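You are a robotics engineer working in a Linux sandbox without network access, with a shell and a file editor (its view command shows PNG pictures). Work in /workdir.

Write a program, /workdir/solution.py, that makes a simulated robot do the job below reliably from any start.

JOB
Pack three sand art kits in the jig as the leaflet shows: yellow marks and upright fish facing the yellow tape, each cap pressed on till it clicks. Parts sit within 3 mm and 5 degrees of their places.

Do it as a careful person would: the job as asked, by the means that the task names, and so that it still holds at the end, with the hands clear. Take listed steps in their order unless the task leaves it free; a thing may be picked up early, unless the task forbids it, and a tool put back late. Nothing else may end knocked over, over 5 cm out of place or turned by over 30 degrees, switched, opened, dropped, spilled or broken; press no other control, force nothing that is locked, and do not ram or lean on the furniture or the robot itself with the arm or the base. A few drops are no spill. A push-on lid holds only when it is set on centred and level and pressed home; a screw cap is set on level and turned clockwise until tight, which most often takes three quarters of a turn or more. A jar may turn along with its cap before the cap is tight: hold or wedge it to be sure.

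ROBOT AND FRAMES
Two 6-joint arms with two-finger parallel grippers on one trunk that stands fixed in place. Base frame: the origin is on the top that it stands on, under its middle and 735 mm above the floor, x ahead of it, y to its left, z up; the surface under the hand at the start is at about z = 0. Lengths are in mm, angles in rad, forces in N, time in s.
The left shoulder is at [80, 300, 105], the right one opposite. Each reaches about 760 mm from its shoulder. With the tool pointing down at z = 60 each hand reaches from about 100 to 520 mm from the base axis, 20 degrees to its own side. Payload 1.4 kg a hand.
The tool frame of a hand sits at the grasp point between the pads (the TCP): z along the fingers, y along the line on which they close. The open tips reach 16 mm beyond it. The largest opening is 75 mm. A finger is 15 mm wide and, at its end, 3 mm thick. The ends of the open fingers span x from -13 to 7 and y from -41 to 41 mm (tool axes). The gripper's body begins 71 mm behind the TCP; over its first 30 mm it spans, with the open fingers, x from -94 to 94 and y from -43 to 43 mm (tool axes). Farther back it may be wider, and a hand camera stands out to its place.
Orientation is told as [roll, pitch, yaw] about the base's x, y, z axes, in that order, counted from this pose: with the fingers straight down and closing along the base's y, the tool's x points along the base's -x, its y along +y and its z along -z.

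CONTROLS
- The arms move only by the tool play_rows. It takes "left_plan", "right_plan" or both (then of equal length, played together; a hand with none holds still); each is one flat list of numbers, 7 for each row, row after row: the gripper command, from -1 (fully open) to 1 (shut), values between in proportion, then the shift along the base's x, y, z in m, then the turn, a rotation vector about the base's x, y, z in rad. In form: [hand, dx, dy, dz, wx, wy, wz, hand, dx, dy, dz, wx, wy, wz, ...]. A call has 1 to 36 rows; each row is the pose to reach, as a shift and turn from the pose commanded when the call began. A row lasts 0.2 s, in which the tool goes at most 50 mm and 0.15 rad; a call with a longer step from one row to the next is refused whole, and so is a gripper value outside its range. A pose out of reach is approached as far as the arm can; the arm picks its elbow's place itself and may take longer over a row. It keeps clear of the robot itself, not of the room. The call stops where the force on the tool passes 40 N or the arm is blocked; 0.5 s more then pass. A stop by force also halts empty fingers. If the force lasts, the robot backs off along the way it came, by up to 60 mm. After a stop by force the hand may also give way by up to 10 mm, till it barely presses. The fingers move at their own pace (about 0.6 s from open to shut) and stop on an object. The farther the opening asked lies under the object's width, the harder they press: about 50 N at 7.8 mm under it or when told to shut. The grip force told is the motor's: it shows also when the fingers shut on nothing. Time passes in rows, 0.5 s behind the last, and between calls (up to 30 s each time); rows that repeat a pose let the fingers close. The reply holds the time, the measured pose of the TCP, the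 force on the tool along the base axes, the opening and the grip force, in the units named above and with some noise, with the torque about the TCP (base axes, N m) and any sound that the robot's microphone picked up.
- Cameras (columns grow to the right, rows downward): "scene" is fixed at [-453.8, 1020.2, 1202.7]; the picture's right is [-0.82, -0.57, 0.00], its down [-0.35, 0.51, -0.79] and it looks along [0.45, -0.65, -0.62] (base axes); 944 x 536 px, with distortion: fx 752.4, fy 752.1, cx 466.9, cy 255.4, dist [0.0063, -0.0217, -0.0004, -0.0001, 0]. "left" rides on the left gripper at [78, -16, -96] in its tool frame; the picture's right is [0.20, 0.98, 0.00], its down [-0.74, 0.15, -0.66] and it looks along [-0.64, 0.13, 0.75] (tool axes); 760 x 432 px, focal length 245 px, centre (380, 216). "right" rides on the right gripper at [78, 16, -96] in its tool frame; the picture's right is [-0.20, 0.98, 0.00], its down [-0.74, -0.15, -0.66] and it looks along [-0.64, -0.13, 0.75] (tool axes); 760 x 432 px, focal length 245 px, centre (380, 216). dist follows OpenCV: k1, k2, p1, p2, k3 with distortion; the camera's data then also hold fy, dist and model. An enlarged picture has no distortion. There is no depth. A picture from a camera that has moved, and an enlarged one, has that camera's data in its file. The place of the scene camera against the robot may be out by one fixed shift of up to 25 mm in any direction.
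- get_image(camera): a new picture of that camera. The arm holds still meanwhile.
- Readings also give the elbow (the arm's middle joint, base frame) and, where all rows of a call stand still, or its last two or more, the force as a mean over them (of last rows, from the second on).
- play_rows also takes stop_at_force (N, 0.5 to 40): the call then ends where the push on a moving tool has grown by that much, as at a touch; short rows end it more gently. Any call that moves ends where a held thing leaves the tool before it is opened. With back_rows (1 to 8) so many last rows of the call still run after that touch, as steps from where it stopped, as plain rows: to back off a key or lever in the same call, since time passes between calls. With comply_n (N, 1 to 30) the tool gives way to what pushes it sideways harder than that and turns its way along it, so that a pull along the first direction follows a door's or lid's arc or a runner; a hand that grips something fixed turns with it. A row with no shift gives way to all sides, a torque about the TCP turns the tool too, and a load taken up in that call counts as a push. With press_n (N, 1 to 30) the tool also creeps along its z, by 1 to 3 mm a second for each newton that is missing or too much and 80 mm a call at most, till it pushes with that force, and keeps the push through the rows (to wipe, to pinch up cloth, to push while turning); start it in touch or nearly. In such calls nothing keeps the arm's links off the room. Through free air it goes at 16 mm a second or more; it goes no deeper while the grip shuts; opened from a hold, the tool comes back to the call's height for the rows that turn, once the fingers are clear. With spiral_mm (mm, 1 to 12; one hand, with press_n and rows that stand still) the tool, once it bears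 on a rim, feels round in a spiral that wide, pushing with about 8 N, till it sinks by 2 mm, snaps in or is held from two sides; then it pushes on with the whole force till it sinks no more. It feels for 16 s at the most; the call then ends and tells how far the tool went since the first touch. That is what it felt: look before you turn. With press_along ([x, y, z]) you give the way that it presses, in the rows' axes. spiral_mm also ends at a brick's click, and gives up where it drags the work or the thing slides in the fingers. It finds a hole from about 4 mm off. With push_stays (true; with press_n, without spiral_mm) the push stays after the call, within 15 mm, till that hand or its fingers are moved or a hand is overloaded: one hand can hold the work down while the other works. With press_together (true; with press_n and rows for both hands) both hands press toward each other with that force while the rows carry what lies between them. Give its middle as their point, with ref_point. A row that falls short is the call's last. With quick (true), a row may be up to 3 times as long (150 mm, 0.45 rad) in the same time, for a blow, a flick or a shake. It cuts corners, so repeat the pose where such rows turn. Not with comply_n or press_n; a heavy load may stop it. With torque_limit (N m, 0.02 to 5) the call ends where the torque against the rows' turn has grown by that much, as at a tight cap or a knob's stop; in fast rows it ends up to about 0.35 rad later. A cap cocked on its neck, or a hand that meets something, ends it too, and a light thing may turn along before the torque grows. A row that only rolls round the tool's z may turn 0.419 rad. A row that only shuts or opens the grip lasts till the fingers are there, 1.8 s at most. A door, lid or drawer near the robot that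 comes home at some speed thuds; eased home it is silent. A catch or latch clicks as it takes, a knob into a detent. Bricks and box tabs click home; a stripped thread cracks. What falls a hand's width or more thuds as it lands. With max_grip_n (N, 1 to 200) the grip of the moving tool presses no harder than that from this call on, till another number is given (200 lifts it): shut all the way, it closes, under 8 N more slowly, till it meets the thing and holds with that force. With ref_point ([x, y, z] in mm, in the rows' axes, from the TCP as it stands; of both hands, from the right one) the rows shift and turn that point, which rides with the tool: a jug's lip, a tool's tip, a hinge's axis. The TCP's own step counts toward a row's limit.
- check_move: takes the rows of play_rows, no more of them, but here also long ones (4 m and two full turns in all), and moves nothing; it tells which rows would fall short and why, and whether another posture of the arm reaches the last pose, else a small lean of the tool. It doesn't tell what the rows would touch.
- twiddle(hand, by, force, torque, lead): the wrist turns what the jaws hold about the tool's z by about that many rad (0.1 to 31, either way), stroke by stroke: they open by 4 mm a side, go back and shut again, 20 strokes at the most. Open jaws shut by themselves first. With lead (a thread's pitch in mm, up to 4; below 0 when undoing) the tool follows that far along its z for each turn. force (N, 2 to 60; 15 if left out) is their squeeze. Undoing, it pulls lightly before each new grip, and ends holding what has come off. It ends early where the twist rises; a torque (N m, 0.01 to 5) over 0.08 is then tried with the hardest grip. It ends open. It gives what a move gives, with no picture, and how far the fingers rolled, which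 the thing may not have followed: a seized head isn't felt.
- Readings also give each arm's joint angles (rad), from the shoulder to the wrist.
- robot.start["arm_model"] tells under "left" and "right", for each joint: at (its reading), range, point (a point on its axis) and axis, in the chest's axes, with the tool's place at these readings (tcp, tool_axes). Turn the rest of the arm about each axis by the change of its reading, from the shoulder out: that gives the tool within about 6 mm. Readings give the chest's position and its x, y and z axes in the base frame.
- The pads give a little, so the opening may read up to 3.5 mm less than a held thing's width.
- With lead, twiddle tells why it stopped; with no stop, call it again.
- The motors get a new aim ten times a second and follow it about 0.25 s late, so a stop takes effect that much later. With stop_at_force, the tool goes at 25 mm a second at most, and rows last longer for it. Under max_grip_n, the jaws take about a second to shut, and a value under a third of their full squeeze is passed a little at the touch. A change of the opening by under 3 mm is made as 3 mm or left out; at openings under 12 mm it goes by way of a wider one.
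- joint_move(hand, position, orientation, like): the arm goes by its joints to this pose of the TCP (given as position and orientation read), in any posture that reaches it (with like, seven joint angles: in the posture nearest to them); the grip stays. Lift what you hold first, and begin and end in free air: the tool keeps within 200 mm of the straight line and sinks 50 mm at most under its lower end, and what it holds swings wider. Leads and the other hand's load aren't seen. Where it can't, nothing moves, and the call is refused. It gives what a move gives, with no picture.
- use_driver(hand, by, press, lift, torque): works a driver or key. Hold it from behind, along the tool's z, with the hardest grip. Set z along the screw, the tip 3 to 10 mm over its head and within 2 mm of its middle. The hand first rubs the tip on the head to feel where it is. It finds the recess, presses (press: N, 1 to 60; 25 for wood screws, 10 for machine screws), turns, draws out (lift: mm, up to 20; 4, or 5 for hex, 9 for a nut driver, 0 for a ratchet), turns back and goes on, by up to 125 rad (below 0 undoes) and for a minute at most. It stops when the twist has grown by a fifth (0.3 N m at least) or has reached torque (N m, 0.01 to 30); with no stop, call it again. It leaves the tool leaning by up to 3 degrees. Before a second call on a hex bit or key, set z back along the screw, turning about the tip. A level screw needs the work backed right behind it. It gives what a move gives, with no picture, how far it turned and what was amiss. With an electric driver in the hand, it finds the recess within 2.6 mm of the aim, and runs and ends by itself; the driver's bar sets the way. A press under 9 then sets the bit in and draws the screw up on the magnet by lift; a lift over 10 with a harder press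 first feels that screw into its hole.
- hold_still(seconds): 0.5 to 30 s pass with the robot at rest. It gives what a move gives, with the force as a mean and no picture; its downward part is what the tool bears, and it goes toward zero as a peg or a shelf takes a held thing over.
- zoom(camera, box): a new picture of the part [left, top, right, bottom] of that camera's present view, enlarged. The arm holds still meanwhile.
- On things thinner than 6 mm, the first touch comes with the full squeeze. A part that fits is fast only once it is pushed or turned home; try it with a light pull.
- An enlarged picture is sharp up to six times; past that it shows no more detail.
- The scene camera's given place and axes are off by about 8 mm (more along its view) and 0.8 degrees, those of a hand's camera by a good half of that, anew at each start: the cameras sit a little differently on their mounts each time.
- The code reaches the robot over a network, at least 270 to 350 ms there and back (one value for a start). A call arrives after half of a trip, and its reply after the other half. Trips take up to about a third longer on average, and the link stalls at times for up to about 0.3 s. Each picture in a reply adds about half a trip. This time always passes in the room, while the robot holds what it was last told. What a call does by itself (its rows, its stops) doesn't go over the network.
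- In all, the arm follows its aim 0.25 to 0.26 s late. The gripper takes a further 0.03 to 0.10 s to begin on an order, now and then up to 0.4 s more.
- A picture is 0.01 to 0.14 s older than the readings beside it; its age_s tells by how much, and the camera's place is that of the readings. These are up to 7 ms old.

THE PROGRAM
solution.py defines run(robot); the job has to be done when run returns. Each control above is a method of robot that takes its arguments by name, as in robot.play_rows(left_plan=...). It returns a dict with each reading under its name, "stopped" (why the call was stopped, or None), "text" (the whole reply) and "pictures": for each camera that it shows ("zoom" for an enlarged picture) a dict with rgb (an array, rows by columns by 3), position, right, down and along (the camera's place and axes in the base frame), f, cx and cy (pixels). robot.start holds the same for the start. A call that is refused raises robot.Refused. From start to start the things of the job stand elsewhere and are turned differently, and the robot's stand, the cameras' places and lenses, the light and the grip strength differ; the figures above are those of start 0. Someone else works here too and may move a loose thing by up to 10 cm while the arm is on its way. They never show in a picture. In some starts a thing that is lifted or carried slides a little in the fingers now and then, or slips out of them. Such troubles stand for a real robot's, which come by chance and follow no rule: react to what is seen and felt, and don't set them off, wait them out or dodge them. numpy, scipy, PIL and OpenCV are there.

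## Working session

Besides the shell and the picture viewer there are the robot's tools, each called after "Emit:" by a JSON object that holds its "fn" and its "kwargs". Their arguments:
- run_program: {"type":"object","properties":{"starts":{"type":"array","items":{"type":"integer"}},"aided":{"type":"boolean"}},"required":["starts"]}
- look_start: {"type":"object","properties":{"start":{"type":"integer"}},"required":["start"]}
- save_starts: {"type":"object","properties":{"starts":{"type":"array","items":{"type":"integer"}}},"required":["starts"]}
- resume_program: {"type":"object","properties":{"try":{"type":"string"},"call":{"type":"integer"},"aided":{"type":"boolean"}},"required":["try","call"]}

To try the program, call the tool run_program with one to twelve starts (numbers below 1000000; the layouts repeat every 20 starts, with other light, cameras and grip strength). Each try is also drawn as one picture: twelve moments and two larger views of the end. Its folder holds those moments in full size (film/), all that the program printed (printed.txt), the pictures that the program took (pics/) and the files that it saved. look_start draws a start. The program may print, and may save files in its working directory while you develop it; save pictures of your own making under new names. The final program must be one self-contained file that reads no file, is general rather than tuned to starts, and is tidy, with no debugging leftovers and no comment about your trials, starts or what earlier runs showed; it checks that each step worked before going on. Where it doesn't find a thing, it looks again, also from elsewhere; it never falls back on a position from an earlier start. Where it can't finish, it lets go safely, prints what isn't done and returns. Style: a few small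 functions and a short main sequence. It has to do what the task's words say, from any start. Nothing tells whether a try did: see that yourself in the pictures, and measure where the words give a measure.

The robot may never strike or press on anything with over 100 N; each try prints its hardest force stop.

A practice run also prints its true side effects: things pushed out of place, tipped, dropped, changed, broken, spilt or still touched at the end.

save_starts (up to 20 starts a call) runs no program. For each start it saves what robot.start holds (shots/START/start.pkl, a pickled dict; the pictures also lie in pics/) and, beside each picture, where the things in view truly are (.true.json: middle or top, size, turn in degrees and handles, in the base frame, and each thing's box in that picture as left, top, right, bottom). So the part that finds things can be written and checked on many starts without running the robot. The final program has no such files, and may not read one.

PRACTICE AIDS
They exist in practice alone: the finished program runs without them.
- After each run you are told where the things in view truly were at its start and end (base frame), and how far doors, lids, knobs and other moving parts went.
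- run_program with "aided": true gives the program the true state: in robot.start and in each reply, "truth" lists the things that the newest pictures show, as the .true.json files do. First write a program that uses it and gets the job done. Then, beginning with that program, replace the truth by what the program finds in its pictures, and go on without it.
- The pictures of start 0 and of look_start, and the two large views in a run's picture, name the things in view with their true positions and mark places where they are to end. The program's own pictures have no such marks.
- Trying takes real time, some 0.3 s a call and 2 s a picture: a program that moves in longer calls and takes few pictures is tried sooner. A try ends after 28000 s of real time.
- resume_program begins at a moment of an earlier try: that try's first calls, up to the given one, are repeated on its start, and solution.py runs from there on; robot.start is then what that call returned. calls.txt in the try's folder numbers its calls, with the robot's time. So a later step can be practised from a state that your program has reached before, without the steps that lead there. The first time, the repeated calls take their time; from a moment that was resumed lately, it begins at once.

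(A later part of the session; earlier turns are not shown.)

View /workdir/v/sheet1.png

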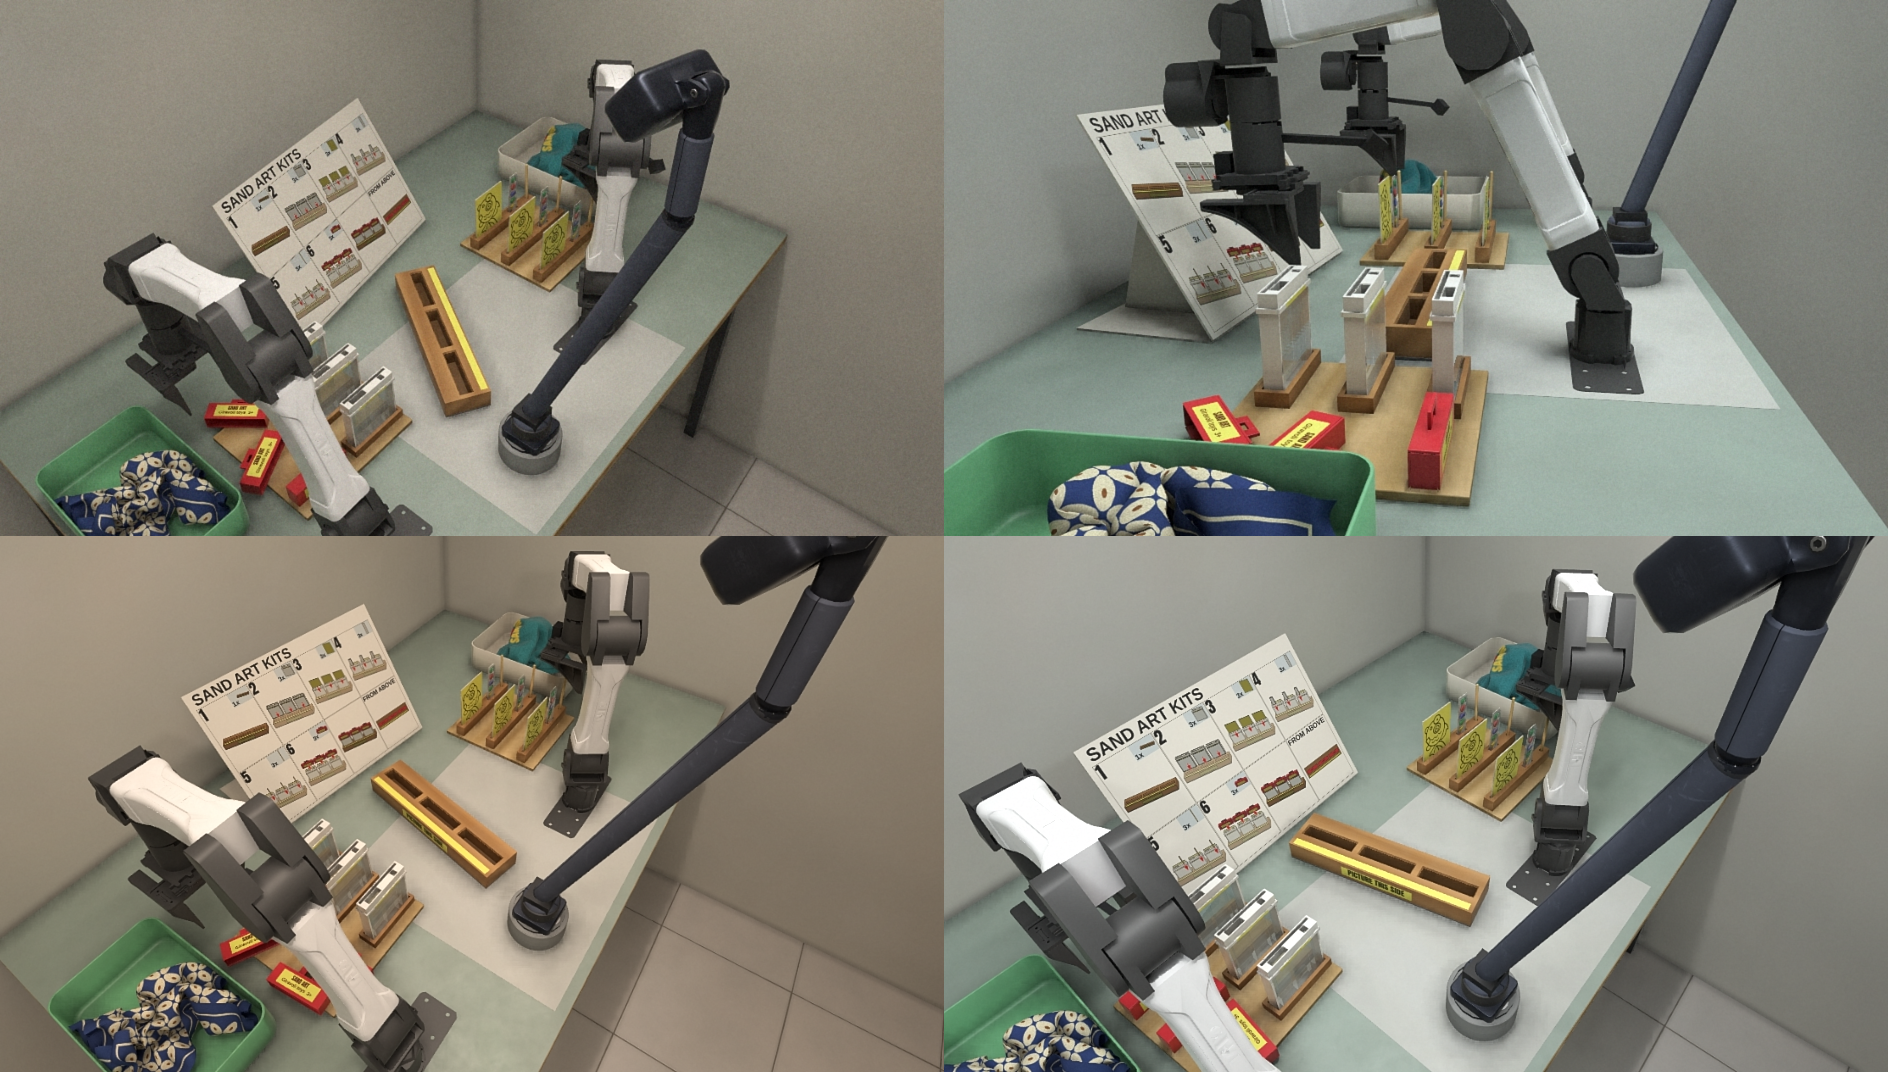

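View /workdir/v/sheet2.png

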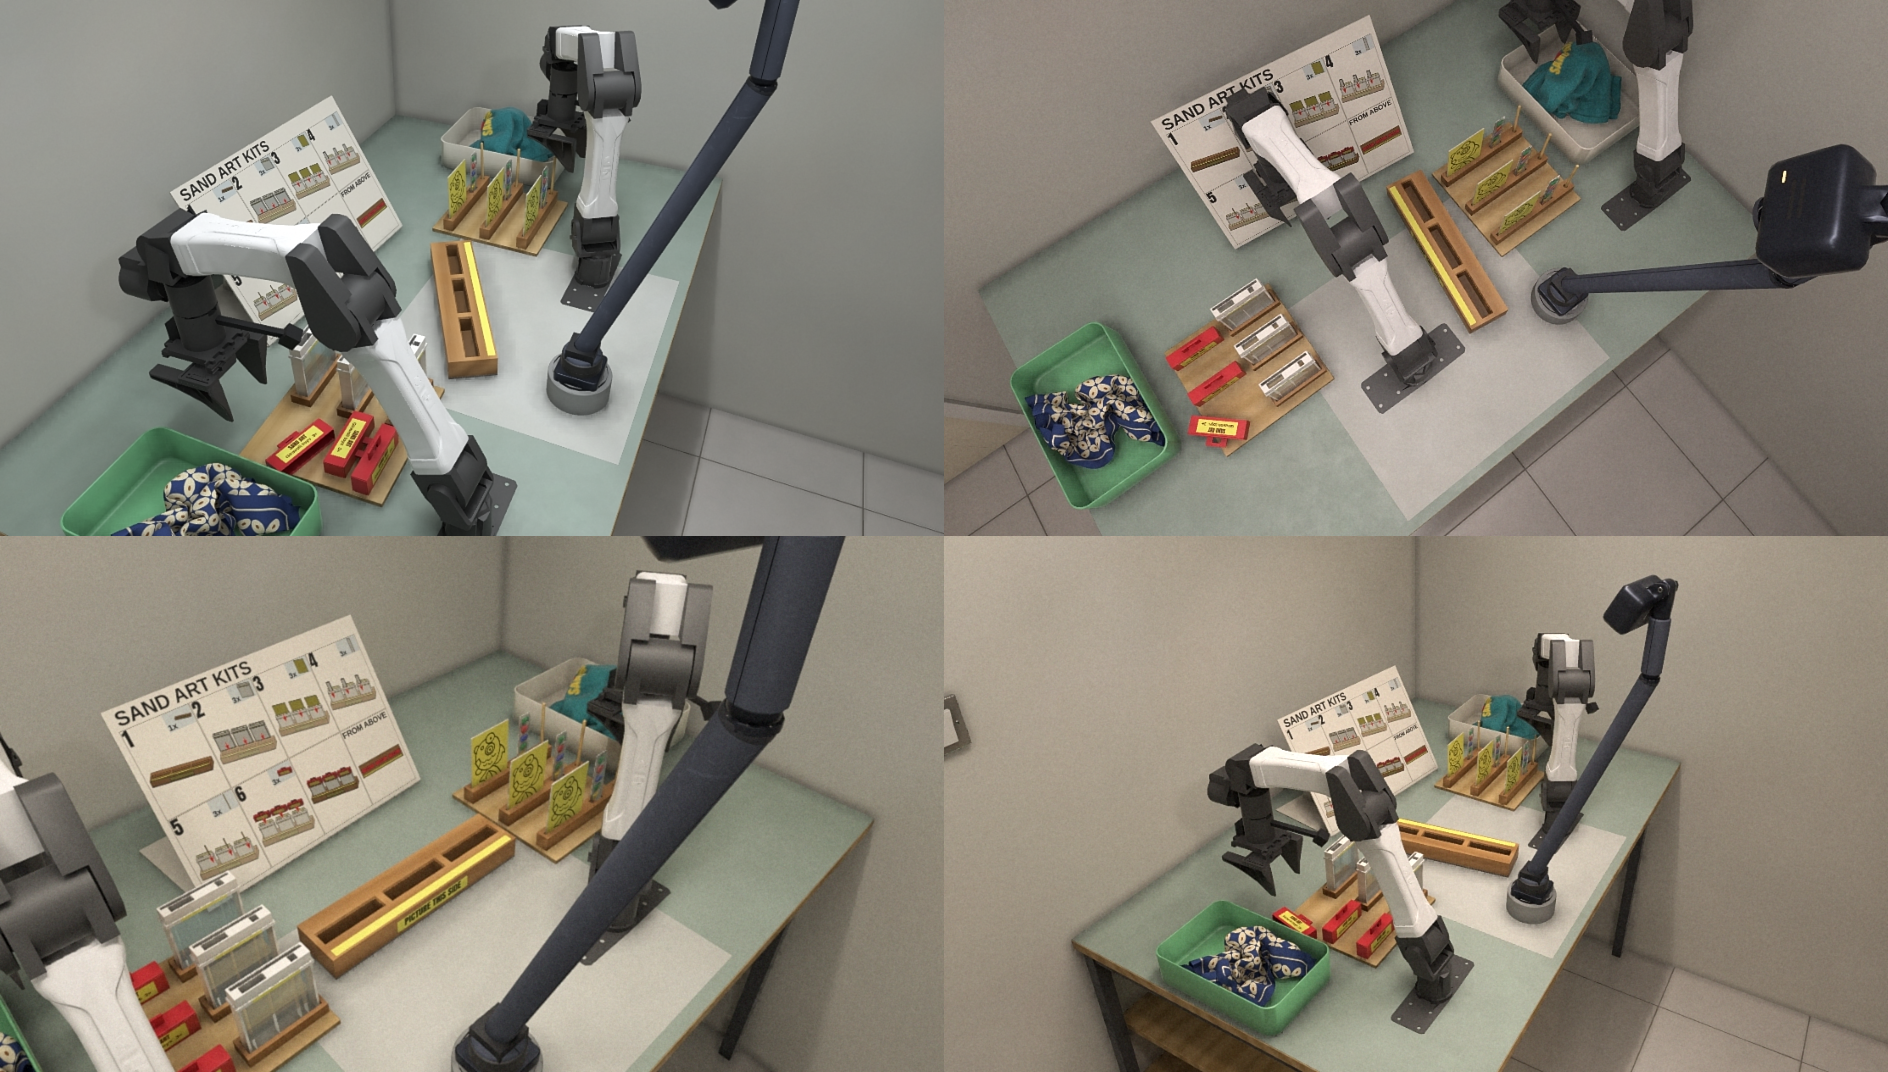

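Emit:
{"fn": "look_start", "kwargs": {"start": 10}}

```text
time: 0.0
left_position: [397.8, 296.6, 109.0]
left_orientation: [-0.004, 0.012, 0.0]
left_contact_force: [-0.1, 0.1, -0.6]
left_wrist_torque: [0.0, -0.01, 0.0]
left_finger_gap: 75.0
left_finger_force: 0.1
left_joint angles: [0.007, 0.44, 0.0, 1.351, 1.361, 1.567, 0.007]
left_elbow: [192.0, 299.0, 344.1]
right_position: [159.5, -539.6, 122.9]
right_orientation: [0.002, 0.01, 0.0]
right_contact_force: [0.3, 0.7, -0.1]
right_wrist_torque: [0.01, -0.02, -0.03]
right_finger_gap: 75.0
right_finger_force: 0.1
right_joint angles: [-1.026, 0.033, 0.0, 1.803, 1.312, 1.58, -1.026]
right_elbow: [75.0, -324.0, 369.1]
chest position: [0.0, -0.1, 104.8]
chest axes: [[1.0, 0.0, 0.0], [0.0, 1.0, 0.0], [0.0, 0.0, 1.0]]
pictures: runs/002_start10/pics/000_scene.png, runs/002_start10/pics/000_right.png, runs/002_start10/pics/000_left.png
```

```bash
cd /workdir; cat > solution.py <<'EOF'
import numpy as np
from PIL import Image
def save(r,name,key='zoom'):
    Image.fromarray(r['pictures'][key]['rgb']).save(name+'.png')
def run(robot):
    r=robot.zoom(camera='scene',box=[90,70,430,360]); save(r,'leaf'); print(r['text']); print({k:(v if k!='rgb' else v.shape) for k,v in r['pictures']['zoom'].items()})
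    for i,b in enumerate([[110,160,270,260],[250,110,410,210],[160,240,320,340],[280,180,440,280],[140,320,350,500],[440,150,620,330]]):
        r=robot.zoom(camera='scene',box=b); save(r,f'z{i}')
    print(dir(robot))
    print(r.keys())
    print(r.get('truth'))
EOF
```

```text
(no output)
```

Emit:
{"fn": "run_program", "kwargs": {"starts": [10], "aided": true}}

```text
start 10: the program ran to its end; ended at 6 s after 7 calls; force stops 0; side effects: none; picture: runs/003_start10/film.png
truly, at the start (base frame, mm): packing jig middle [275.0, -120.0, 20.0], turned -90.0 degrees; clear kit case middle [215.0, 137.0, 65.0], turned -90.0 degrees; fish picture board middle [214.0, -375.0, 71.0], turned -90.0 degrees; carded sand strip middle [215.0, -458.0, 67.0], turned -90.0 degrees; long peeling stick middle [212.0, -509.0, 68.0], turned -88.0 degrees; clear kit case middle [295.0, 137.0, 65.0], turned -90.0 degrees; fish picture board middle [294.0, -375.0, 71.0], turned -90.0 degrees; carded sand strip middle [295.0, -458.0, 67.0], turned -90.0 degrees; long peeling stick middle [294.0, -512.0, 68.0], turned -90.0 degrees; clear kit case middle [375.0, 137.0, 65.0], turned -90.0 degrees; fish picture board middle [377.0, -375.0, 71.0], turned -90.0 degrees; carded sand strip middle [375.0, -458.0, 67.0], turned -90.0 degrees; long peeling stick middle [376.0, -508.0, 68.0], turned -90.0 degrees; red header cap middle [215.0, 255.0, 33.0], turned -90.0 degrees; red header cap middle [295.0, 255.0, 33.0], turned -90.0 degrees; red header cap middle [375.0, 255.0, 33.0], turned -90.0 degrees
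truly, at the end (base frame, mm): packing jig middle [275.0, -120.0, 20.0], turned -90.0 degrees; clear kit case middle [215.0, 137.0, 65.0], turned -90.0 degrees; fish picture board middle [214.0, -375.0, 71.0], turned -90.0 degrees; carded sand strip middle [215.0, -458.0, 67.0], turned -90.0 degrees; long peeling stick middle [212.0, -509.0, 68.0], turned -88.0 degrees; clear kit case middle [295.0, 137.0, 65.0], turned -90.0 degrees; fish picture board middle [294.0, -375.0, 71.0], turned -90.0 degrees; carded sand strip middle [295.0, -458.0, 67.0], turned -90.0 degrees; long peeling stick middle [294.0, -512.0, 68.0], turned -90.0 degrees; clear kit case middle [375.0, 137.0, 65.0], turned -90.0 degrees; fish picture board middle [377.0, -375.0, 71.0], turned -90.0 degrees; carded sand strip middle [375.0, -458.0, 67.0], turned -90.0 degrees; long peeling stick middle [376.0, -508.0, 68.0], turned -90.0 degrees; red header cap middle [215.0, 255.0, 33.0], turned -90.0 degrees; red header cap middle [295.0, 255.0, 33.0], turned -90.0 degrees; red header cap middle [375.0, 255.0, 33.0], turned -90.0 degrees
tatic_attributes__', '__str__', '__subclasshook__', '__weakref__', '_answer', '_n', 'start']
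dict_keys(['stopped', 'text', '2.97 times; it has an f, cx and cy of its own', 'truth', 'pictures'])
[{'name': 'packing jig', 'centre': [275.0, -120.0, 20.0], 'size': [335.0, 80.0, 40.0], 'yaw': -90.0, 'tilt': 0, 'foot_top_z': [0.0, 40.0]}, {'name': 'clear kit case', 'centre': [215.0, 137.0, 65.0], 'size': [98.0, 23.0, 108.0], 'yaw': -90.0, 'tilt': 0, 'foot_top_z': [11.0, 119.0]}, {'name': 'fish picture board', 'centre': [214.0, -375.0, 71.0], 'size': [85.0, 2.0, 117.0], 'yaw': -90.0, 'tilt': 1, 'foot_top_z': [12.0, 129.0]}, {'name': 'carded sand strip', 'centre': [215.0, -458.0, 67.0], 'size': [25.0, 6.0, 110.0], 'yaw': -90.0, 'tilt': 0, 'foot_top_z': [12.0, 122.0]}, {'name': 'long peeling stick', 'centre': [212.0, -509.0, 68.0], 'size': [6.0, 6.0, 112.0], 'yaw': -88.0, 'tilt': 4, 'foot_top_z': [12.0, 124.0]}, {'name': 'clear kit case', 'centre': [295.0, 137.0, 65.0], 'size': [98.0, 23.0, 108.0], 'yaw': -90.0, 'tilt': 0, 'foot_top_z': [11.0, 119.0]}, {'name': 'fish picture board', 'centre': [294.0, -375.0, 71.0], 'size': [85.0, 2.0, 117.0], 'yaw': -90.0, 'tilt': 1, 'foot_top_z': [12.0, 129.0]}, {'name': 'carded sand strip', 'centre': [295.0, -458.0, 67.0], 'size': [25.0, 6.0, 110.0], 'yaw': -90.0, 'tilt': 0, 'foot_top_z': [12.0, 122.0]}, {'name': 'long peeling stick', 'centre': [294.0, -512.0, 68.0], 'size': [6.0, 6.0, 112.0], 'yaw': -90.0, 'tilt': 2, 'foot_top_z': [12.0, 124.0]}, {'name': 'clear kit case', 'centre': [375.0, 137.0, 65.0], 'size': [98.0, 23.0, 108.0], 'yaw': -90.0, 'tilt': 0, 'foot_top_z': [11.0, 119.0]}, {'name': 'fish picture board', 'centre': [377.0, -375.0, 71.0], 'size': [85.0, 2.0, 117.0], 'yaw': -90.0, 'tilt': 2, 'foot_top_z': [12.0, 129.0]}, {'name': 'carded sand strip', 'centre': [375.0, -458.0, 67.0], 'size': [25.0, 6.0, 110.0], 'yaw': -90.0, 'tilt':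 0, 'foot_top_z': [12.0, 122.0]}, {'name': 'long peeling stick', 'centre': [376.0, -508.0, 68.0], 'size': [6.0, 6.0, 112.0], 'yaw': -90.0, 'tilt': 2, 'foot_top_z': [12.0, 124.0]}, {'name': 'red header cap', 'centre': [215.0, 255.0, 33.0], 'size': [99.0, 24.0, 48.0], 'yaw': -90.0, 'tilt': 0, 'foot_top_z': [9.0, 57.0]}, {'name': 'red header cap', 'centre': [295.0, 255.0, 33.0], 'size': [99.0, 24.0, 48.0], 'yaw': -90.0, 'tilt': 0, 'foot_top_z': [9.0, 57.0]}, {'name': 'red header cap', 'centre': [375.0, 255.0, 33.0], 'size': [99.0, 24.0, 48.0], 'yaw': -90.0, 'tilt': 0, 'foot_top_z': [9.0, 57.0]}]
```

```bash
cd /workdir; ls runs/003_start10 runs/003_start10/*/; cat runs/003_start10/calls.txt; head -c 1500 runs/003_start10/printed.txt
```

```text
runs/003_start10:
calls.txt
film
film.png
leaf.png
pics
printed.txt
solution.py
z0.png
z1.png
z2.png
z3.png
z4.png
z5.png

runs/003_start10/film/:
00_0s.png
01_0s.png
02_0s.png
03_5s.png
04_5s.png
05_5s.png
06_5s.png
07_5s.png
08_5s.png
09_6s.png
10_6s.png
11_6s.png

runs/003_start10/pics/:
000_left.json
000_left.png
000_right.json
000_right.png
000_scene.json
000_scene.png
001_zoom.json
001_zoom.png
002_zoom.json
002_zoom.png
003_zoom.json
003_zoom.png
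004_zoom.json
004_zoom.png
005_zoom.json
005_zoom.png
006_zoom.json
006_zoom.png
007_zoom.json
007_zoom.png
1 0.2 s zoom
2 1.1 s zoom
3 1.9 s zoom
4 2.9 s zoom
5 3.7 s zoom
6 4.5 s zoom
7 5.4 s zoom
1.85 times; it has an f, cx and cy of its own
{'position': array([-305.7,  333. ,  739.1]), 'right': array([-0.6987, -0.7154,  0.    ]), 'down': array([-0.4356,  0.4255, -0.7932]), 'along': array([ 0.5675, -0.5542, -0.6089]), 'f': 1309.6, 'cx': 854.0, 'cy': 342.2, 'age_s': 0.028, 'rgb': (536, 944, 3)}
['Refused', '__class__', '__delattr__', '__dict__', '__dir__', '__doc__', '__eq__', '__firstlineno__', '__format__', '__ge__', '__getattr__', '__getattribute__', '__getstate__', '__gt__', '__hash__', '__init__', '__init_subclass__', '__le__', '__lt__', '__module__', '__ne__', '__new__', '__reduce__', '__reduce_ex__', '__repr__', '__setattr__', '__sizeof__', '__static_attributes__', '__str__', '__subclasshook__', '__weakref__', '_answer', '_n', 'start']
dict_keys(['stopped', 'text', '2.97 times; it has an f, cx and cy of its own', 'truth', 'pictures'])
[{'name': 'packing jig', 'centre': [275.0, -120.0, 20.0], 'size': [335.0, 80.0, 40.0], 'yaw': -90.0, 'tilt': 0, 'foot_top_z': [0.0, 40.0]}, {'name': 'clear kit case', 'centre': [215.0, 137.0, 65.0], 'size': [98.0, 23.0, 108.0], 'yaw': -90.0, 'tilt': 0, 'foot_top_z': [11.0, 119.0]}, {'name': 'fish picture board', 'centre': [214.0, -375.0, 71.0], 'size': [85.0, 2.0, 117.0], 'yaw': -90.0, 'tilt': 1, 'foot_top_z': [12.0, 129.0]}, {'name': 'carded sand strip', 'centre': [215.0, -458.0, 67.0], 'size': [25.0, 6.0, 110.0], 'yaw': -90.0, 'tilt': 0, 'foot_top_z': [12.0, 122.0]}, {'name': 'long peeling stick', 'centre': [212.0, -509.0, 68.0],
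```

```bash
cd /workdir; cat > sheet.py <<'EOF'
import sys
from PIL import Image
def sheet(files,out,cols=2,scale=1.0):
    ims=[Image.open(f).convert('RGB') if isinstance(f,str) else Image.fromarray(f) for f in files]
    if scale!=1: ims=[i.resize((int(i.width*scale),int(i.height*scale)),Image.LANCZOS) for i in ims]
    W=max(i.width for i in ims);H=max(i.height for i in ims)
    rows=(len(ims)+cols-1)//cols
    o=Image.new('RGB',(W*cols,H*rows))
    for j,i in enumerate(ims): o.paste(i,((j%cols)*W,(j//cols)*H))
    o.save(out)
if __name__=='__main__':
    sheet(sys.argv[4:],sys.argv[1],int(sys.argv[2]),float(sys.argv[3]))
EOF
python3 sheet.py v/a.png 2 1 runs/003_start10/z[0-3].png; python3 sheet.py v/b.png 2 1 runs/003_start10/z[45].png
```

```text
(no output)
```

View /workdir/v/a.png

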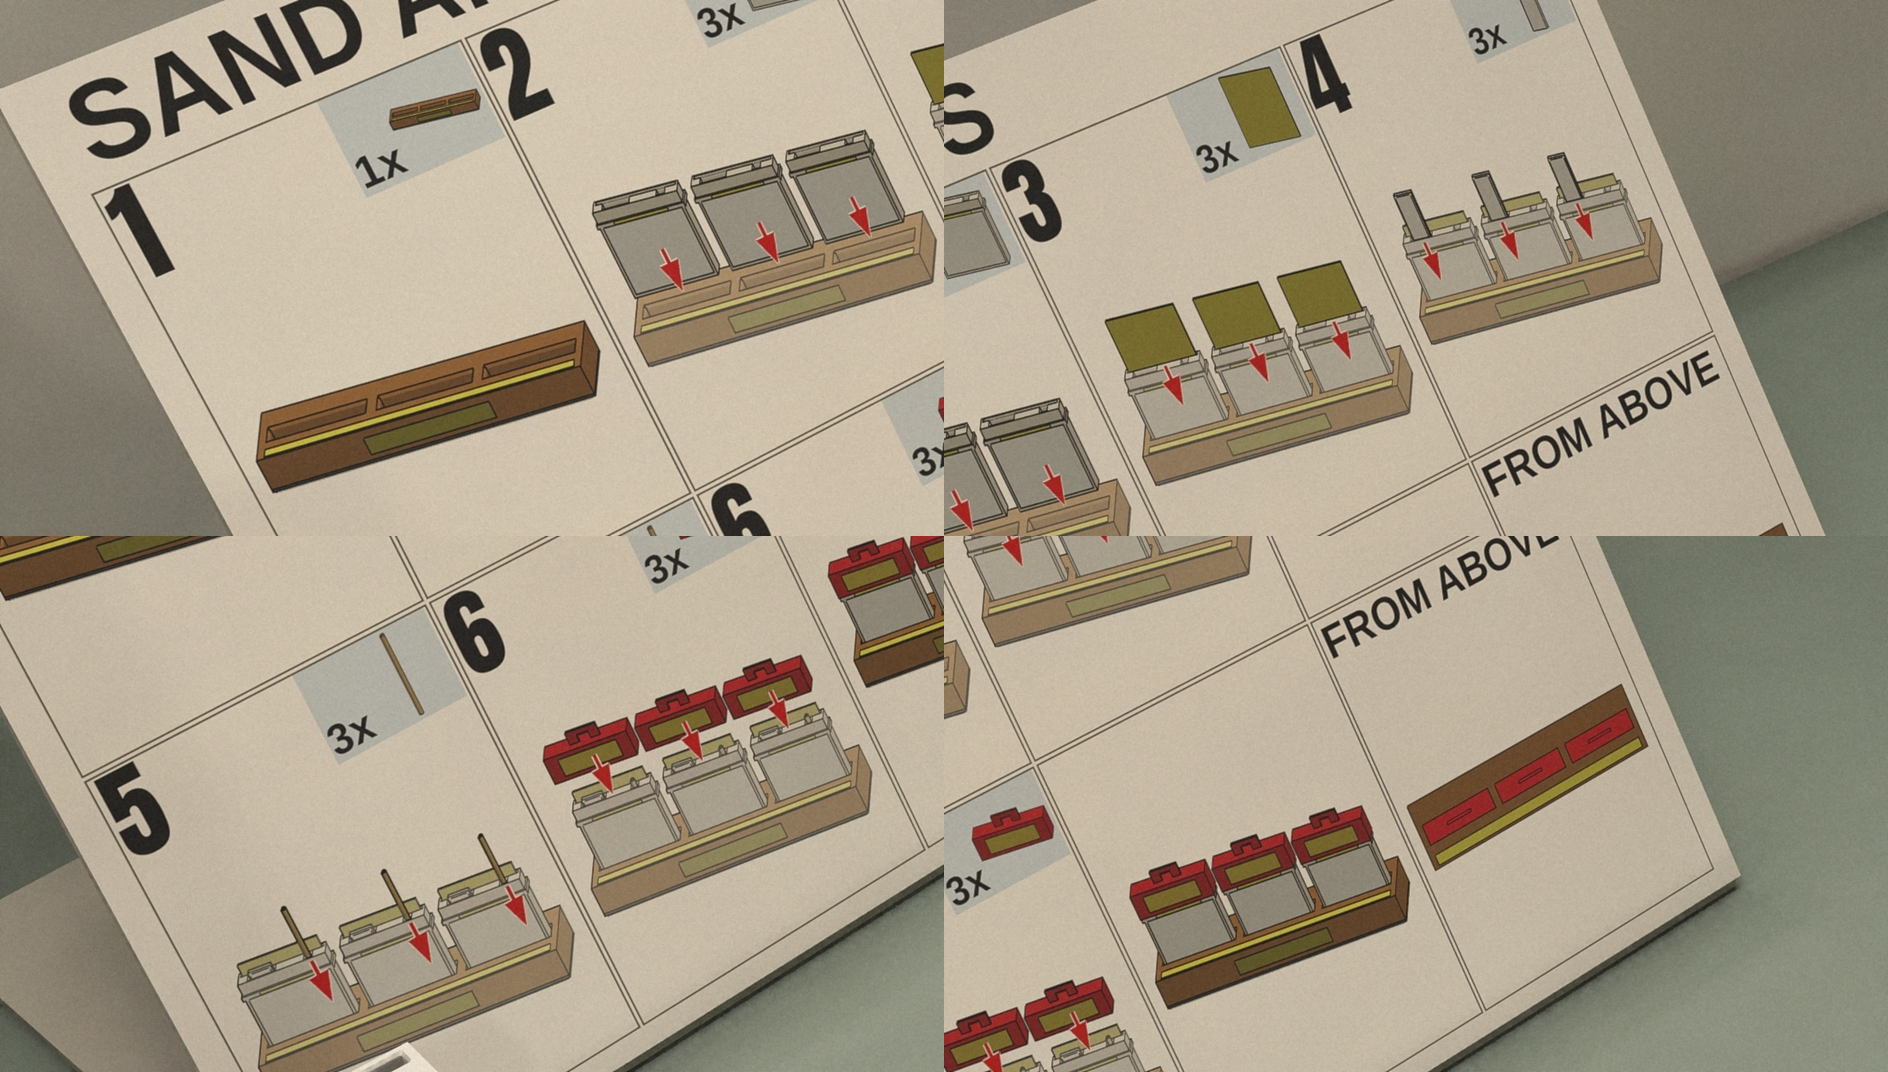

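View /workdir/v/b.png

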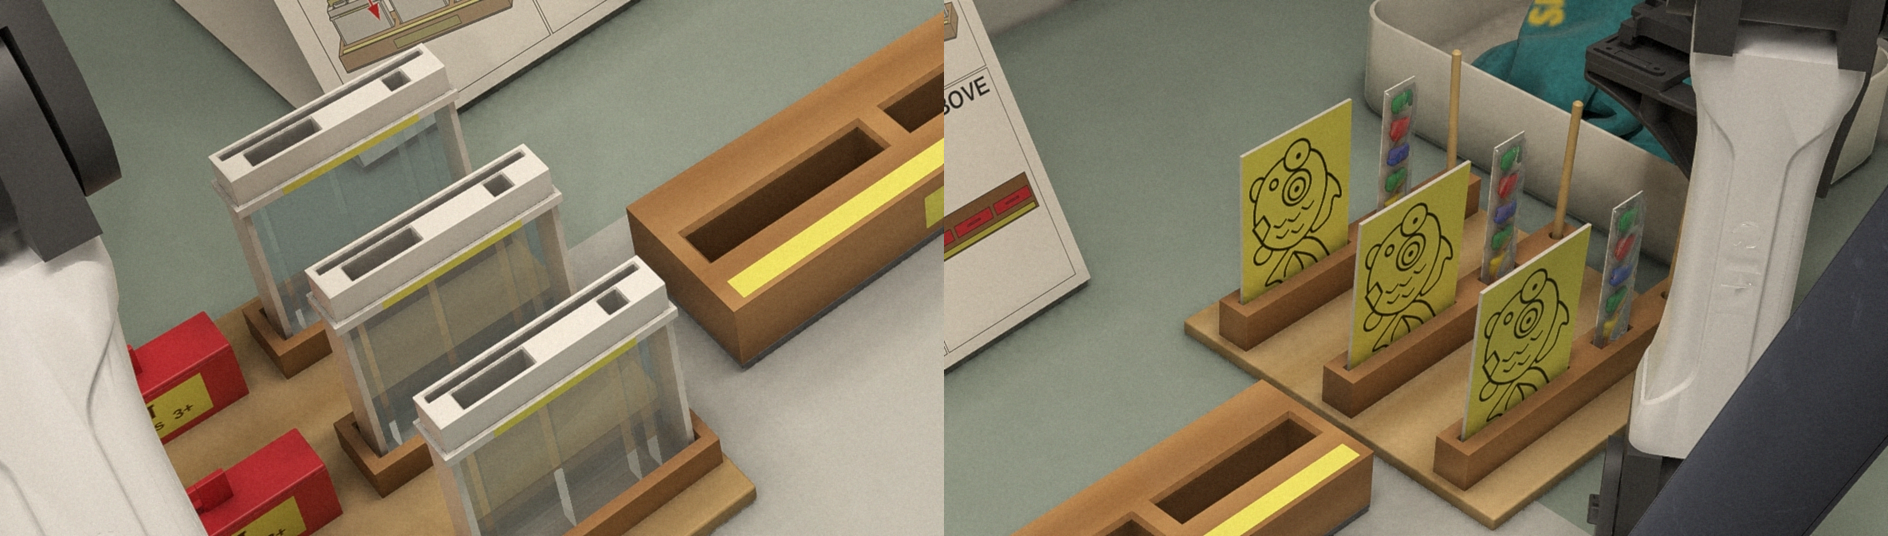

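```bash
cd /workdir; cat > kin.py <<'EOF'
import numpy as np, json
from scipy.spatial.transform import Rotation as Rot
LO=np.array([-2.58,-1.536,0.035,-1.536,-1.536,-2.059]);HI=np.array([2.58,2.059,3.054,1.536,1.536,2.059])
BASE={'left':np.array([60,300,105.]),'right':np.array([60,-300,105.])}
def ik(hand,p,R):
    """p (...,3), R (...,3,3) -> q(...,6), margin"""
    x,y,z=R[...,0],R[...,1],R[...,2]
    W=p-44*x-166.4*z-BASE[hand]
    a=np.arctan2(W[...,1],W[...,0]); r=np.hypot(W[...,0],W[...,1])
    er=np.stack([np.cos(a),np.sin(a),0*a],-1); et=np.stack([-np.sin(a),np.cos(a),0*a],-1)
    zr=(z*er).sum(-1); zt=(z*et).sum(-1)
    pitch=np.arctan2(zr,-z[...,2]); q5=np.arcsin(np.clip(zt,-1,1))
    wr=r-20-74*np.sin(pitch); wz=W[...,2]+74*np.cos(pitch)
    d=np.hypot(wr,wz)
    c=(d*d-264**2-252.25**2)/(2*264*252.25)
    bend=np.arccos(np.clip(c,-1,1))
    q2=np.arctan2(wr,wz)-np.arctan2(252.25*np.sin(bend),264+252.25*np.cos(bend))
    q3=bend+1.811-np.pi/2
    q4=np.pi-pitch-q2-q3
    x0=-(er*np.cos(pitch)[...,None]+np.array([0,0,1.])*np.sin(pitch)[...,None])
    y0=np.cross(z,x0)
    q6=np.arctan2((x*y0).sum(-1),(x*x0).sum(-1))
    q=np.stack([a,q2,q3,q4,q5,q6],-1)
    m=np.minimum(q-LO,HI-q).min(-1)
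    m=np.minimum(m,(516-d)/200)
    return q,m
def Rz(a):
    c,s=np.cos(a),np.sin(a); return np.array([[c,-s,0],[s,c,0],[0,0,1.]])
def Ry(a):
    c,s=np.cos(a),np.sin(a); return np.array([[c,0,s],[0,1,0],[-s,0,c]])
def Rx(a):
    c,s=np.cos(a),np.sin(a); return np.array([[1,0,0],[0,c,-s],[0,s,c]])
DOWN=np.diag([-1.,1,-1])
def layout(i):
    t=json.load(open(f'/workdir/shots/{i}/pics/000_scene.true.json'))['things']
    o={}
    for x in t: o.setdefault(x['name'].split()[-1],[]).append(x)
    return o
EOF
cat > an1.py <<'EOF'
from kin import *
import pickle
s=pickle.load(open('shots/0/start.pkl','rb'))
for h in ['left','right']:
    R=Rot.from_euler('xyz',s[h+'_orientation']).as_matrix()@DOWN
    print(ik(h,np.array(s[h+'_position']),R), s[h+'_joint angles'])
# part frame: x right (seen from front), y back, z up ; yaw = direction of x
def grasp(az,th): # camera toward part -x for az=0 ; th>0 camera down
    return Rz(az)@Ry(-th)@DOWN
ths=np.radians(np.arange(-60,61,5))
H={'case':(108,70,25,40,[0,np.pi],[-30,0,30]),'board':(117,70,25,118,[0,np.pi],[-28,0,28]),'strip':(110,65,25,118,[0,np.pi/2,np.pi,-np.pi/2],[0]),'stick':(112,65,25,118,None,[0]),'cap':(48,20,20,118,[0,np.pi],[-30,0,30])}
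for L in range(20):
    o=layout(L); J=o['jig'][0]; jy=np.radians(J['yaw']); out=[]
    for kind in ['case','board','strip','cap']:
        h,gz,lift,top,azs,gxs=H[kind]; res=[]
        for k in (-1,0,1):
            P=np.array(J['centre'],float)*[1,1,0]+Rz(jy)@[k*106,0,0]
            best=None
            for hand in BASE:
              for az in azs:
                for th in ths:
                  for gx in gxs:
                    G=grasp(az,th); g=np.array([gx,0,gz])
                    pl=[P+Rz(jy)@g+[0,0,top+5],P+Rz(jy)@g+[0,0,top-35]]
                    m=ik(hand,np.array(pl),np.array([Rz(jy)@G]*2))[1].min()
                    if m<0.08: continue
                    ms=[]
                    for pt in (o[kind] if kind!='cap' else o['case']):
                        yw=np.radians(pt['yaw']); c=np.array(pt['centre'],float)*[1,1,0]+[0,0,12]
                        if kind=='cap': c=c+[0,118,0]
                        pk=[c+Rz(yw)@g,c+Rz(yw)@g+[0,0,lift+5]]
                        ms.append(ik(hand,np.array(pk),np.array([Rz(yw)@G]*2))[1].min())
                    n=sum(x>0.08 for x in ms)
                    if n:
                        sc=(n,-abs(th))
                        if best is None or sc>best[0]: best=(sc,f'{hand[0]}{int(np.degrees(az))}/{int(round(np.degrees(th)))}'+('' if n==3 else f'({n})'))
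            res.append(best[1] if best else '---')
        out.append(kind+': '+' '.join(res))
    print(L,J['centre'][:2],J['yaw'],' | '.join(out))
EOF
time python3 an1.py
```

```text
(array([-0.00611251,  0.43998667,  1.30376557,  1.41080754, -0.00410533,
       -0.00811189]), np.float64(0.12519246242775184)) [0.007, 0.44, 0.0, 1.306, 1.408, 1.567, 0.007]
(array([-1.01075522,  0.0175385 ,  1.79646639,  1.31239697, -0.00585165,
       -1.01777567]), np.float64(0.22360302942624832)) [-1.011, 0.017, 0.0, 1.796, 1.312, 1.576, -1.018]
0 [253.0, -101.0] 89.0 case: --- --- l180/0(2) | board: r0/20 r0/15 r0/15 | strip: --- r0/15 r0/15 | cap: --- l180/15 l180/5
1 [263.0, 152.0] 61.0 case: l0/0 l0/0 l0/0 | board: --- --- l0/40 | strip: r0/15(2) --- --- | cap: l180/0 l180/0 l180/0
2 [288.0, 57.0] -171.0 case: l180/0 l0/0 l0/0 | board: r180/35 r180/25 r0/-20 | strip: r180/40 r180/25 r0/-15 | cap: l180/10 l180/0 l180/0
3 [249.0, -85.0] 144.0 case: r180/25 r180/25 l180/0(2) | board: r0/-15 --- r180/-30 | strip: r0/-20(1) --- --- | cap: r180/45 l180/10 l180/0
4 [263.0, -84.0] -32.0 case: l0/0 l0/5 l0/25 | board: l0/60(1) l0/60(1) r180/-15 | strip: r90/10 r90/10 r90/15 | cap: l0/0 l0/10 l0/30
5 [275.0, 180.0] -90.0 case: l0/0 l0/0 l0/0 | board: r180/55 l0/25 l0/20 | strip: l90/50 l0/40 r180/25 | cap: l180/0 l180/0 ---
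6 [263.0, -85.0] 168.0 case: r180/30 r180/30 l0/0 | board: r180/20(2) r0/-15 --- | strip: --- r0/-15(2) --- | cap: r180/45 l180/20 l0/0
7 [261.0, -95.0] -166.0 case: r180/35 l0/-10 r180/35 | board: r180/20(2) r180/15 r180/15 | strip: --- r90/-15(1) --- | cap: l0/-20 l0/-25 r180/55
8 [250.0, -106.0] -59.0 case: l0/0 l0/10 l0/30 | board: r0/-15 l0/60(1) l0/60(1) | strip: r90/15 r90/10 r90/10 | cap: l0/0 l0/10 l0/35
9 [207.0, 115.0] 172.0 case: l180/0 l180/0 l180/0 | board: r180/55 --- --- | strip: l90/25 l90/25 l90/25 | cap: l180/0 l180/0 l180/0
10 [275.0, -120.0] -90.0 case: l0/0 l0/10 r180/30 | board: r180/15(2) r180/15 l0/60(1) | strip: r90/20 r90/10 r90/10 | cap: l0/5 l0/15 l0/45
11 [252.0, -81.0] 9.0 case: l0/0 l0/10 l180/-10 | board: r0/15 r0/15 r0/15 | strip: r90/10 r0/10 r0/15 | cap: --- l180/-15 l180/-15
12 [240.0, 1.0] -173.0 case: r180/30 l0/0 l0/0 | board: r180/25(2) r0/-15 r0/-20 | strip: --- --- r0/-20(1) | cap: l180/10 l0/0 l0/0
13 [238.0, -44.0] 173.0 case: r180/30 l0/-5 l0/0 | board: r180/20(2) r0/-15 --- | strip: --- r0/-15(2) --- | cap: l180/15 l0/-5 l0/0
14 [318.0, 174.0] -150.0 case: l180/0 l0/0 l0/0 | board: r180/60 r180/40 r180/25 | strip: --- r180/45 r180/30 | cap: l180/5 l180/0 l180/0
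15 [251.0, -104.0] 35.0 case: l0/-15(2) l0/-15(2) l180/-30(2) | board: r0/15 r0/10 r0/15 | strip: r0/15 r0/10 r0/15 | cap: l0/-25 l0/-40 ---
16 [245.0, -53.0] 12.0 case: l0/0 l0/0 l180/0 | board: r0/15 r0/15 r0/20 | strip: r90/10 r0/15 r0/20 | cap: --- l180/-10 l180/-10
17 [238.0, -22.0] -10.0 case: l0/0 l0/0 l0/10 | board: --- r180/-20 r180/-15 | strip: r90/10 r90/15 r90/20 | cap: l0/0 l0/5 l0/15
18 [238.0, -103.0] 11.0 case: --- l180/-10 l180/-10 | board: r0/20 r0/15 r0/15 | strip: r90/15 r0/10 r0/15 | cap: --- l180/-25 l180/-20
19 [251.0, -25.0] 172.0 case: r180/30 r180/30 l0/0 | board: r180/25(2) r0/-15 --- | strip: --- r0/-15(2) --- | cap: l180/15 l180/5 l0/0
real	0m13.657s
user	0m13.606s
sys	0m0.078s
```

```bash
cd /workdir; cat > exp_base.py <<'EOF'
import numpy as np, time, pickle
from scipy.spatial.transform import Rotation as Rot
from PIL import Image
np.set_printoptions(precision=2,suppress=True,linewidth=200)
def Rz(a): return Rot.from_euler('z',a,degrees=True).as_matrix()
def Ry(a): return Rot.from_euler('y',a,degrees=True).as_matrix()
def Rx(a): return Rot.from_euler('x',a,degrees=True).as_matrix()
DOWN=np.diag([-1.,1,-1])
def rv(R): return Rot.from_matrix(R).as_rotvec()
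class A:
    def __init__(s,robot,hand):
        s.robot=robot;s.hand=hand;s.g=-1;s.read(robot.start)
    def read(s,r):
        s.r=r;s.p=np.array(r[s.hand+'_position']);s.R=Rot.from_euler('xyz',r[s.hand+'_orientation']).as_matrix()@DOWN
        s.f=np.array(r[s.hand+'_contact_force']);s.gap=r[s.hand+'_finger_gap']
    def rows(s,rows,**k):
        r=s.robot.play_rows(**{s.hand+'_plan':[float(v) for d,w in rows for v in [s.g,*(np.array(d)/1000),*w]]},**k)
        s.read(r)
        if r['stopped']: print('STOP',r['stopped'])
        return r
    def by(s,d,w=(0,0,0),step=30,**k):
        d=np.array(d,float);w=np.array(w,float)
        n=max(1,int(np.ceil(max(np.linalg.norm(d)/step,np.linalg.norm(w)/0.12))))
        return s.rows([(d*i/n,w*i/n) for i in range(1,n+1)],**k)
    def to(s,p,R=None,n=1,**k):
        R=s.R if R is None else R
        for i in range(n):
            r=s.by(np.array(p)-s.p,rv(R@s.R.T),**k)
        print(s.hand,'to',np.array(p),'err',s.p-p,np.degrees(rv(s.R@R.T)),'f',s.f,'t',r['time'])
        return r
    def grip(s,gap,**k):
        s.g=1-2*gap/75
        return s.rows([((0,0,0),(0,0,0))],**k)
def proj(c,P):
    d=np.array(P)-c['position'];z=d@c['along']
    return np.array([c['cx']+c['f']*(d@c['right'])/z,c['cy']+c['f']*(d@c['down'])/z])
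def zoomat(robot,cam,c,P,k):
    u,v=proj(c,P);H,W=c['rgb'].shape[:2];w,h=W/k/2,H/k/2
    u=np.clip(u,w,W-w);v=np.clip(v,h,H-h)
    return robot.zoom(camera=cam,box=[int(u-w),int(v-h),int(u+w),int(v+h)])
EOF
cat exp_base.py > solution.py; cat >> solution.py <<'EOF'
def run(robot):
    L=A(robot,'left');R=A(robot,'right');sc=robot.start['pictures']['scene']
    t=time.time()
    r=L.to([300,300,165],DOWN); print(r['text'],r.keys(),r['pictures'].keys(),time.time()-t)
    L.to([260,150,170],Rz(-20)@DOWN,n=2)
    t=time.time()
    r=robot.get_image(camera='left');c=r['pictures']['left'];print(r['text'],time.time()-t)
    zoomat(robot,'left',c,[295,137,119],3)
    zoomat(robot,'left',c,[295,160,119],6)
    zoomat(robot,'left',c,[295,110,119],6)
    zoomat(robot,'scene',sc,L.p+[20,0,70],2.5)
    print('small steps')
    for ax in range(3):
        for sgn in (1,-1):
            p0=L.p.copy();out=[]
            for i in range(8):
                d=np.zeros(3);d[ax]=sgn*1.0
                L.by(d);out.append(L.p-p0)
            print(ax,sgn,' '.join(str(np.round(o,1)) for o in out))
    L.to([250,-80,150],Rz(-50)@Ry(-15)@DOWN,n=2)
    r=robot.get_image(camera='left');c=r['pictures']['left']
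    zoomat(robot,'left',c,[275,-120,40],3)
    L.to([250,30,150],Rz(-30)@Ry(-15)@DOWN)
    L.to([250,270,165],DOWN)
    L.to([290,260,100],DOWN)
    r=robot.get_image(camera='left');c=r['pictures']['left']
    zoomat(robot,'left',c,[295,255,40],3)
    R.to([170,-530,165],DOWN)
    R.to([200,-450,165],DOWN)
    r=robot.get_image(camera='right');c=r['pictures']['right']
    zoomat(robot,'right',c,[215,-458,100],3)
    zoomat(robot,'right',c,[215,-458,30],4)
    zoomat(robot,'right',c,[215,-380,30],3)
    # jig
    R.to([230,-330,170],DOWN)
    R.to([230,-220,170],Rz(45)@DOWN)
    R.grip(45)
    R.to([302,-120,100],Rz(90)@DOWN,n=2)
    R.to([302,-120,35],Rz(90)@DOWN,n=1,step=10)
    robot.get_image(camera='right')
    r=R.grip(0);print(r['text'])
    r=R.by([0,0,30],step=5);print(r['text'])
    r=robot.hold_still(seconds=1);print(r['text'])
    r=zoomat(robot,'scene',sc,R.p,2.5);print(r['truth'][0])
    r=R.by([-20,0,0],[0,0,-0.7],step=5);print(r['text'])
    r=R.by([0,0,-30],step=5);print(r['text'])
    R.grip(45)
    R.by([0,0,80])
EOF
```

```text
(no output)
```

Emit:
{"fn": "run_program", "kwargs": {"starts": [10], "aided": true}}

```text
start 10: the program ran to its end; ended at 98 s after 86 calls; force stops 0; side effects: none; picture: runs/004_start10/film.png
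truly, at the start (base frame, mm): packing jig middle [275.0, -120.0, 20.0], turned -90.0 degrees; clear kit case middle [215.0, 137.0, 65.0], turned -90.0 degrees; fish picture board middle [214.0, -375.0, 71.0], turned -90.0 degrees; carded sand strip middle [215.0, -458.0, 67.0], turned -90.0 degrees; long peeling stick middle [212.0, -509.0, 68.0], turned -88.0 degrees; clear kit case middle [295.0, 137.0, 65.0], turned -90.0 degrees; fish picture board middle [294.0, -375.0, 71.0], turned -90.0 degrees; carded sand strip middle [295.0, -458.0, 67.0], turned -90.0 degrees; long peeling stick middle [294.0, -512.0, 68.0], turned -90.0 degrees; clear kit case middle [375.0, 137.0, 65.0], turned -90.0 degrees; fish picture board middle [377.0, -375.0, 71.0], turned -90.0 degrees; carded sand strip middle [375.0, -458.0, 67.0], turned -90.0 degrees; long peeling stick middle [376.0, -508.0, 68.0], turned -90.0 degrees; red header cap middle [215.0, 255.0, 33.0], turned -90.0 degrees; red header cap middle [295.0, 255.0, 33.0], turned -90.0 degrees; red header cap middle [375.0, 255.0, 33.0], turned -90.0 degrees
truly, at the end (base frame, mm): packing jig middle [278.0, -104.0, 20.0], turned -129.0 degrees; clear kit case middle [215.0, 137.0, 65.0], turned -90.0 degrees; fish picture board middle [214.0, -375.0, 71.0], turned -90.0 degrees; long peeling stick middle [212.0, -509.0, 68.0], turned -88.0 degrees; clear kit case middle [295.0, 137.0, 65.0], turned -90.0 degrees; fish picture board middle [294.0, -375.0, 71.0], turned -90.0 degrees; carded sand strip middle [295.0, -458.0, 67.0], turned -90.0 degrees; clear kit case middle [375.0, 137.0, 65.0], turned -90.0 degrees; fish picture board middle [377.0, -375.0, 71.0], turned -90.0 degrees; carded sand strip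 middle [375.0, -458.0, 67.0], turned -90.0 degrees; long peeling stick middle [376.0, -508.0, 68.0], turned -90.0 degrees; red header cap middle [215.0, 255.0, 33.0], turned -90.0 degrees; red header cap middle [295.0, 255.0, 33.0], turned -90.0 degrees; red header cap middle [375.0, 255.0, 33.0], turned -90.0 degrees; case board middle [295.0, 195.0, 13.0], turned -90.0 degrees; napkin middle [373.0, 453.0, 35.0], its own corners [[369.0, 416.0, 4.0], [261.0, 380.0, 45.0], [389.0, 506.0, 69.0], [475.0, 530.0, 4.0]], 18% lying open
n: [288.6, 262.9, 102.1]
left_orientation: [-0.003, 0.002, 0.003]
left_contact_force: [-0.4, -0.4, 0.6]
left_mean force: [-0.16, -0.21, 0.36]
left_wrist_torque: [0.02, 0.0, 0.0]
left_finger_gap: 75.0
left_finger_force: 0.1
left_joint angles: [0.133, 0.017, 0.0, 1.901, 1.225, 1.567, 0.136]
left_elbow: [83.9, 297.0, 368.9]
right_position: [304.1, -117.4, 46.0]
right_orientation: [-0.002, -0.009, 1.581]
right_contact_force: [-0.5, -0.9, -12.1]
right_mean force: [-1.14, -0.86, -12.21]
right_wrist_torque: [-0.09, -0.38, 0.02]
right_finger_gap: 29.8
right_finger_force: 52.8
right_joint angles: [0.747, 0.267, 0.0, 1.838, 1.031, 1.566, -0.834]
right_elbow: [125.9, -238.9, 360.0]
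chest position: [0.0, -0.1, 104.8]
chest axes: [[1.0, 0.0, -0.0001], [0.0, 1.0, 0.0], [0.0001, 0.0, 1.0]]
{'name': 'packing jig', 'centre': [282.0, -115.0, 29.0], 'size': [335.0, 80.0, 40.0], 'yaw': -89.0, 'tilt': 2, 'foot_top_z': [6.0, 52.0]}
time: 93.1
left_position: [288.6, 262.9, 102.1]
left_orientation: [-0.003, 0.002, 0.003]
left_contact_force: [-0.5, 0.3, 0.4]
left_wrist_torque: [0.01, -0.03, 0.01]
left_finger_gap: 75.0
left_finger_force: 0.0
left_joint angles: [0.133, 0.017, 0.0, 1.901, 1.225, 1.567, 0.136]
left_elbow: [83.9, 297.0, 368.9]
right_position: [287.2, -117.0, 44.9]
right_orientation: [-0.012, 0.002, 0.883]
right_contact_force: [-0.3, -0.5, -12.3]
right_wrist_torque: [-0.2, -0.23, 0.01]
right_finger_gap: 29.8
right_finger_force: 53.0
right_joint angles: [0.71, 0.283, 0.0, 1.824, 1.035, 1.583, -0.173]
right_elbow: [131.1, -239.1, 358.9]
right joints allow a turn about the tool's z of: [2.269, -1.92]
chest position: [0.0, -0.1, 104.8]
chest axes: [[1.0, 0.0, -0.0001], [0.0, 1.0, 0.0], [0.0001, 0.0, 1.0]]
time: 95.2
left_position: [288.6, 262.9, 102.0]
left_orientation: [-0.003, 0.002, 0.003]
left_contact_force: [-0.3, 0.4, 0.2]
left_wrist_torque: [0.02, 0.01, 0.01]
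left_finger_gap: 75.0
left_finger_force: 0.1
left_joint angles: [0.133, 0.017, 0.0, 1.901, 1.225, 1.567, 0.136]
left_elbow: [83.9, 297.0, 368.9]
right_position: [286.6, -117.9, 35.9]
right_orientation: [-0.009, -0.005, 0.883]
right_contact_force: [4.6, 4.2, 2.7]
right_wrist_torque: [-0.31, 0.49, -0.1]
right_finger_gap: 29.8
right_finger_force: 53.1
right_joint angles: [0.707, 0.283, 0.0, 1.859, 0.993, 1.578, -0.175]
right_elbow: [131.1, -239.1, 358.9]
right joints allow a turn about the tool's z of: [2.269, -1.92]
chest position: [0.0, -0.1, 104.8]
chest axes: [[1.0, 0.0, 0.0], [0.0, 1.0, 0.0], [0.0, 0.0, 1.0]]
```

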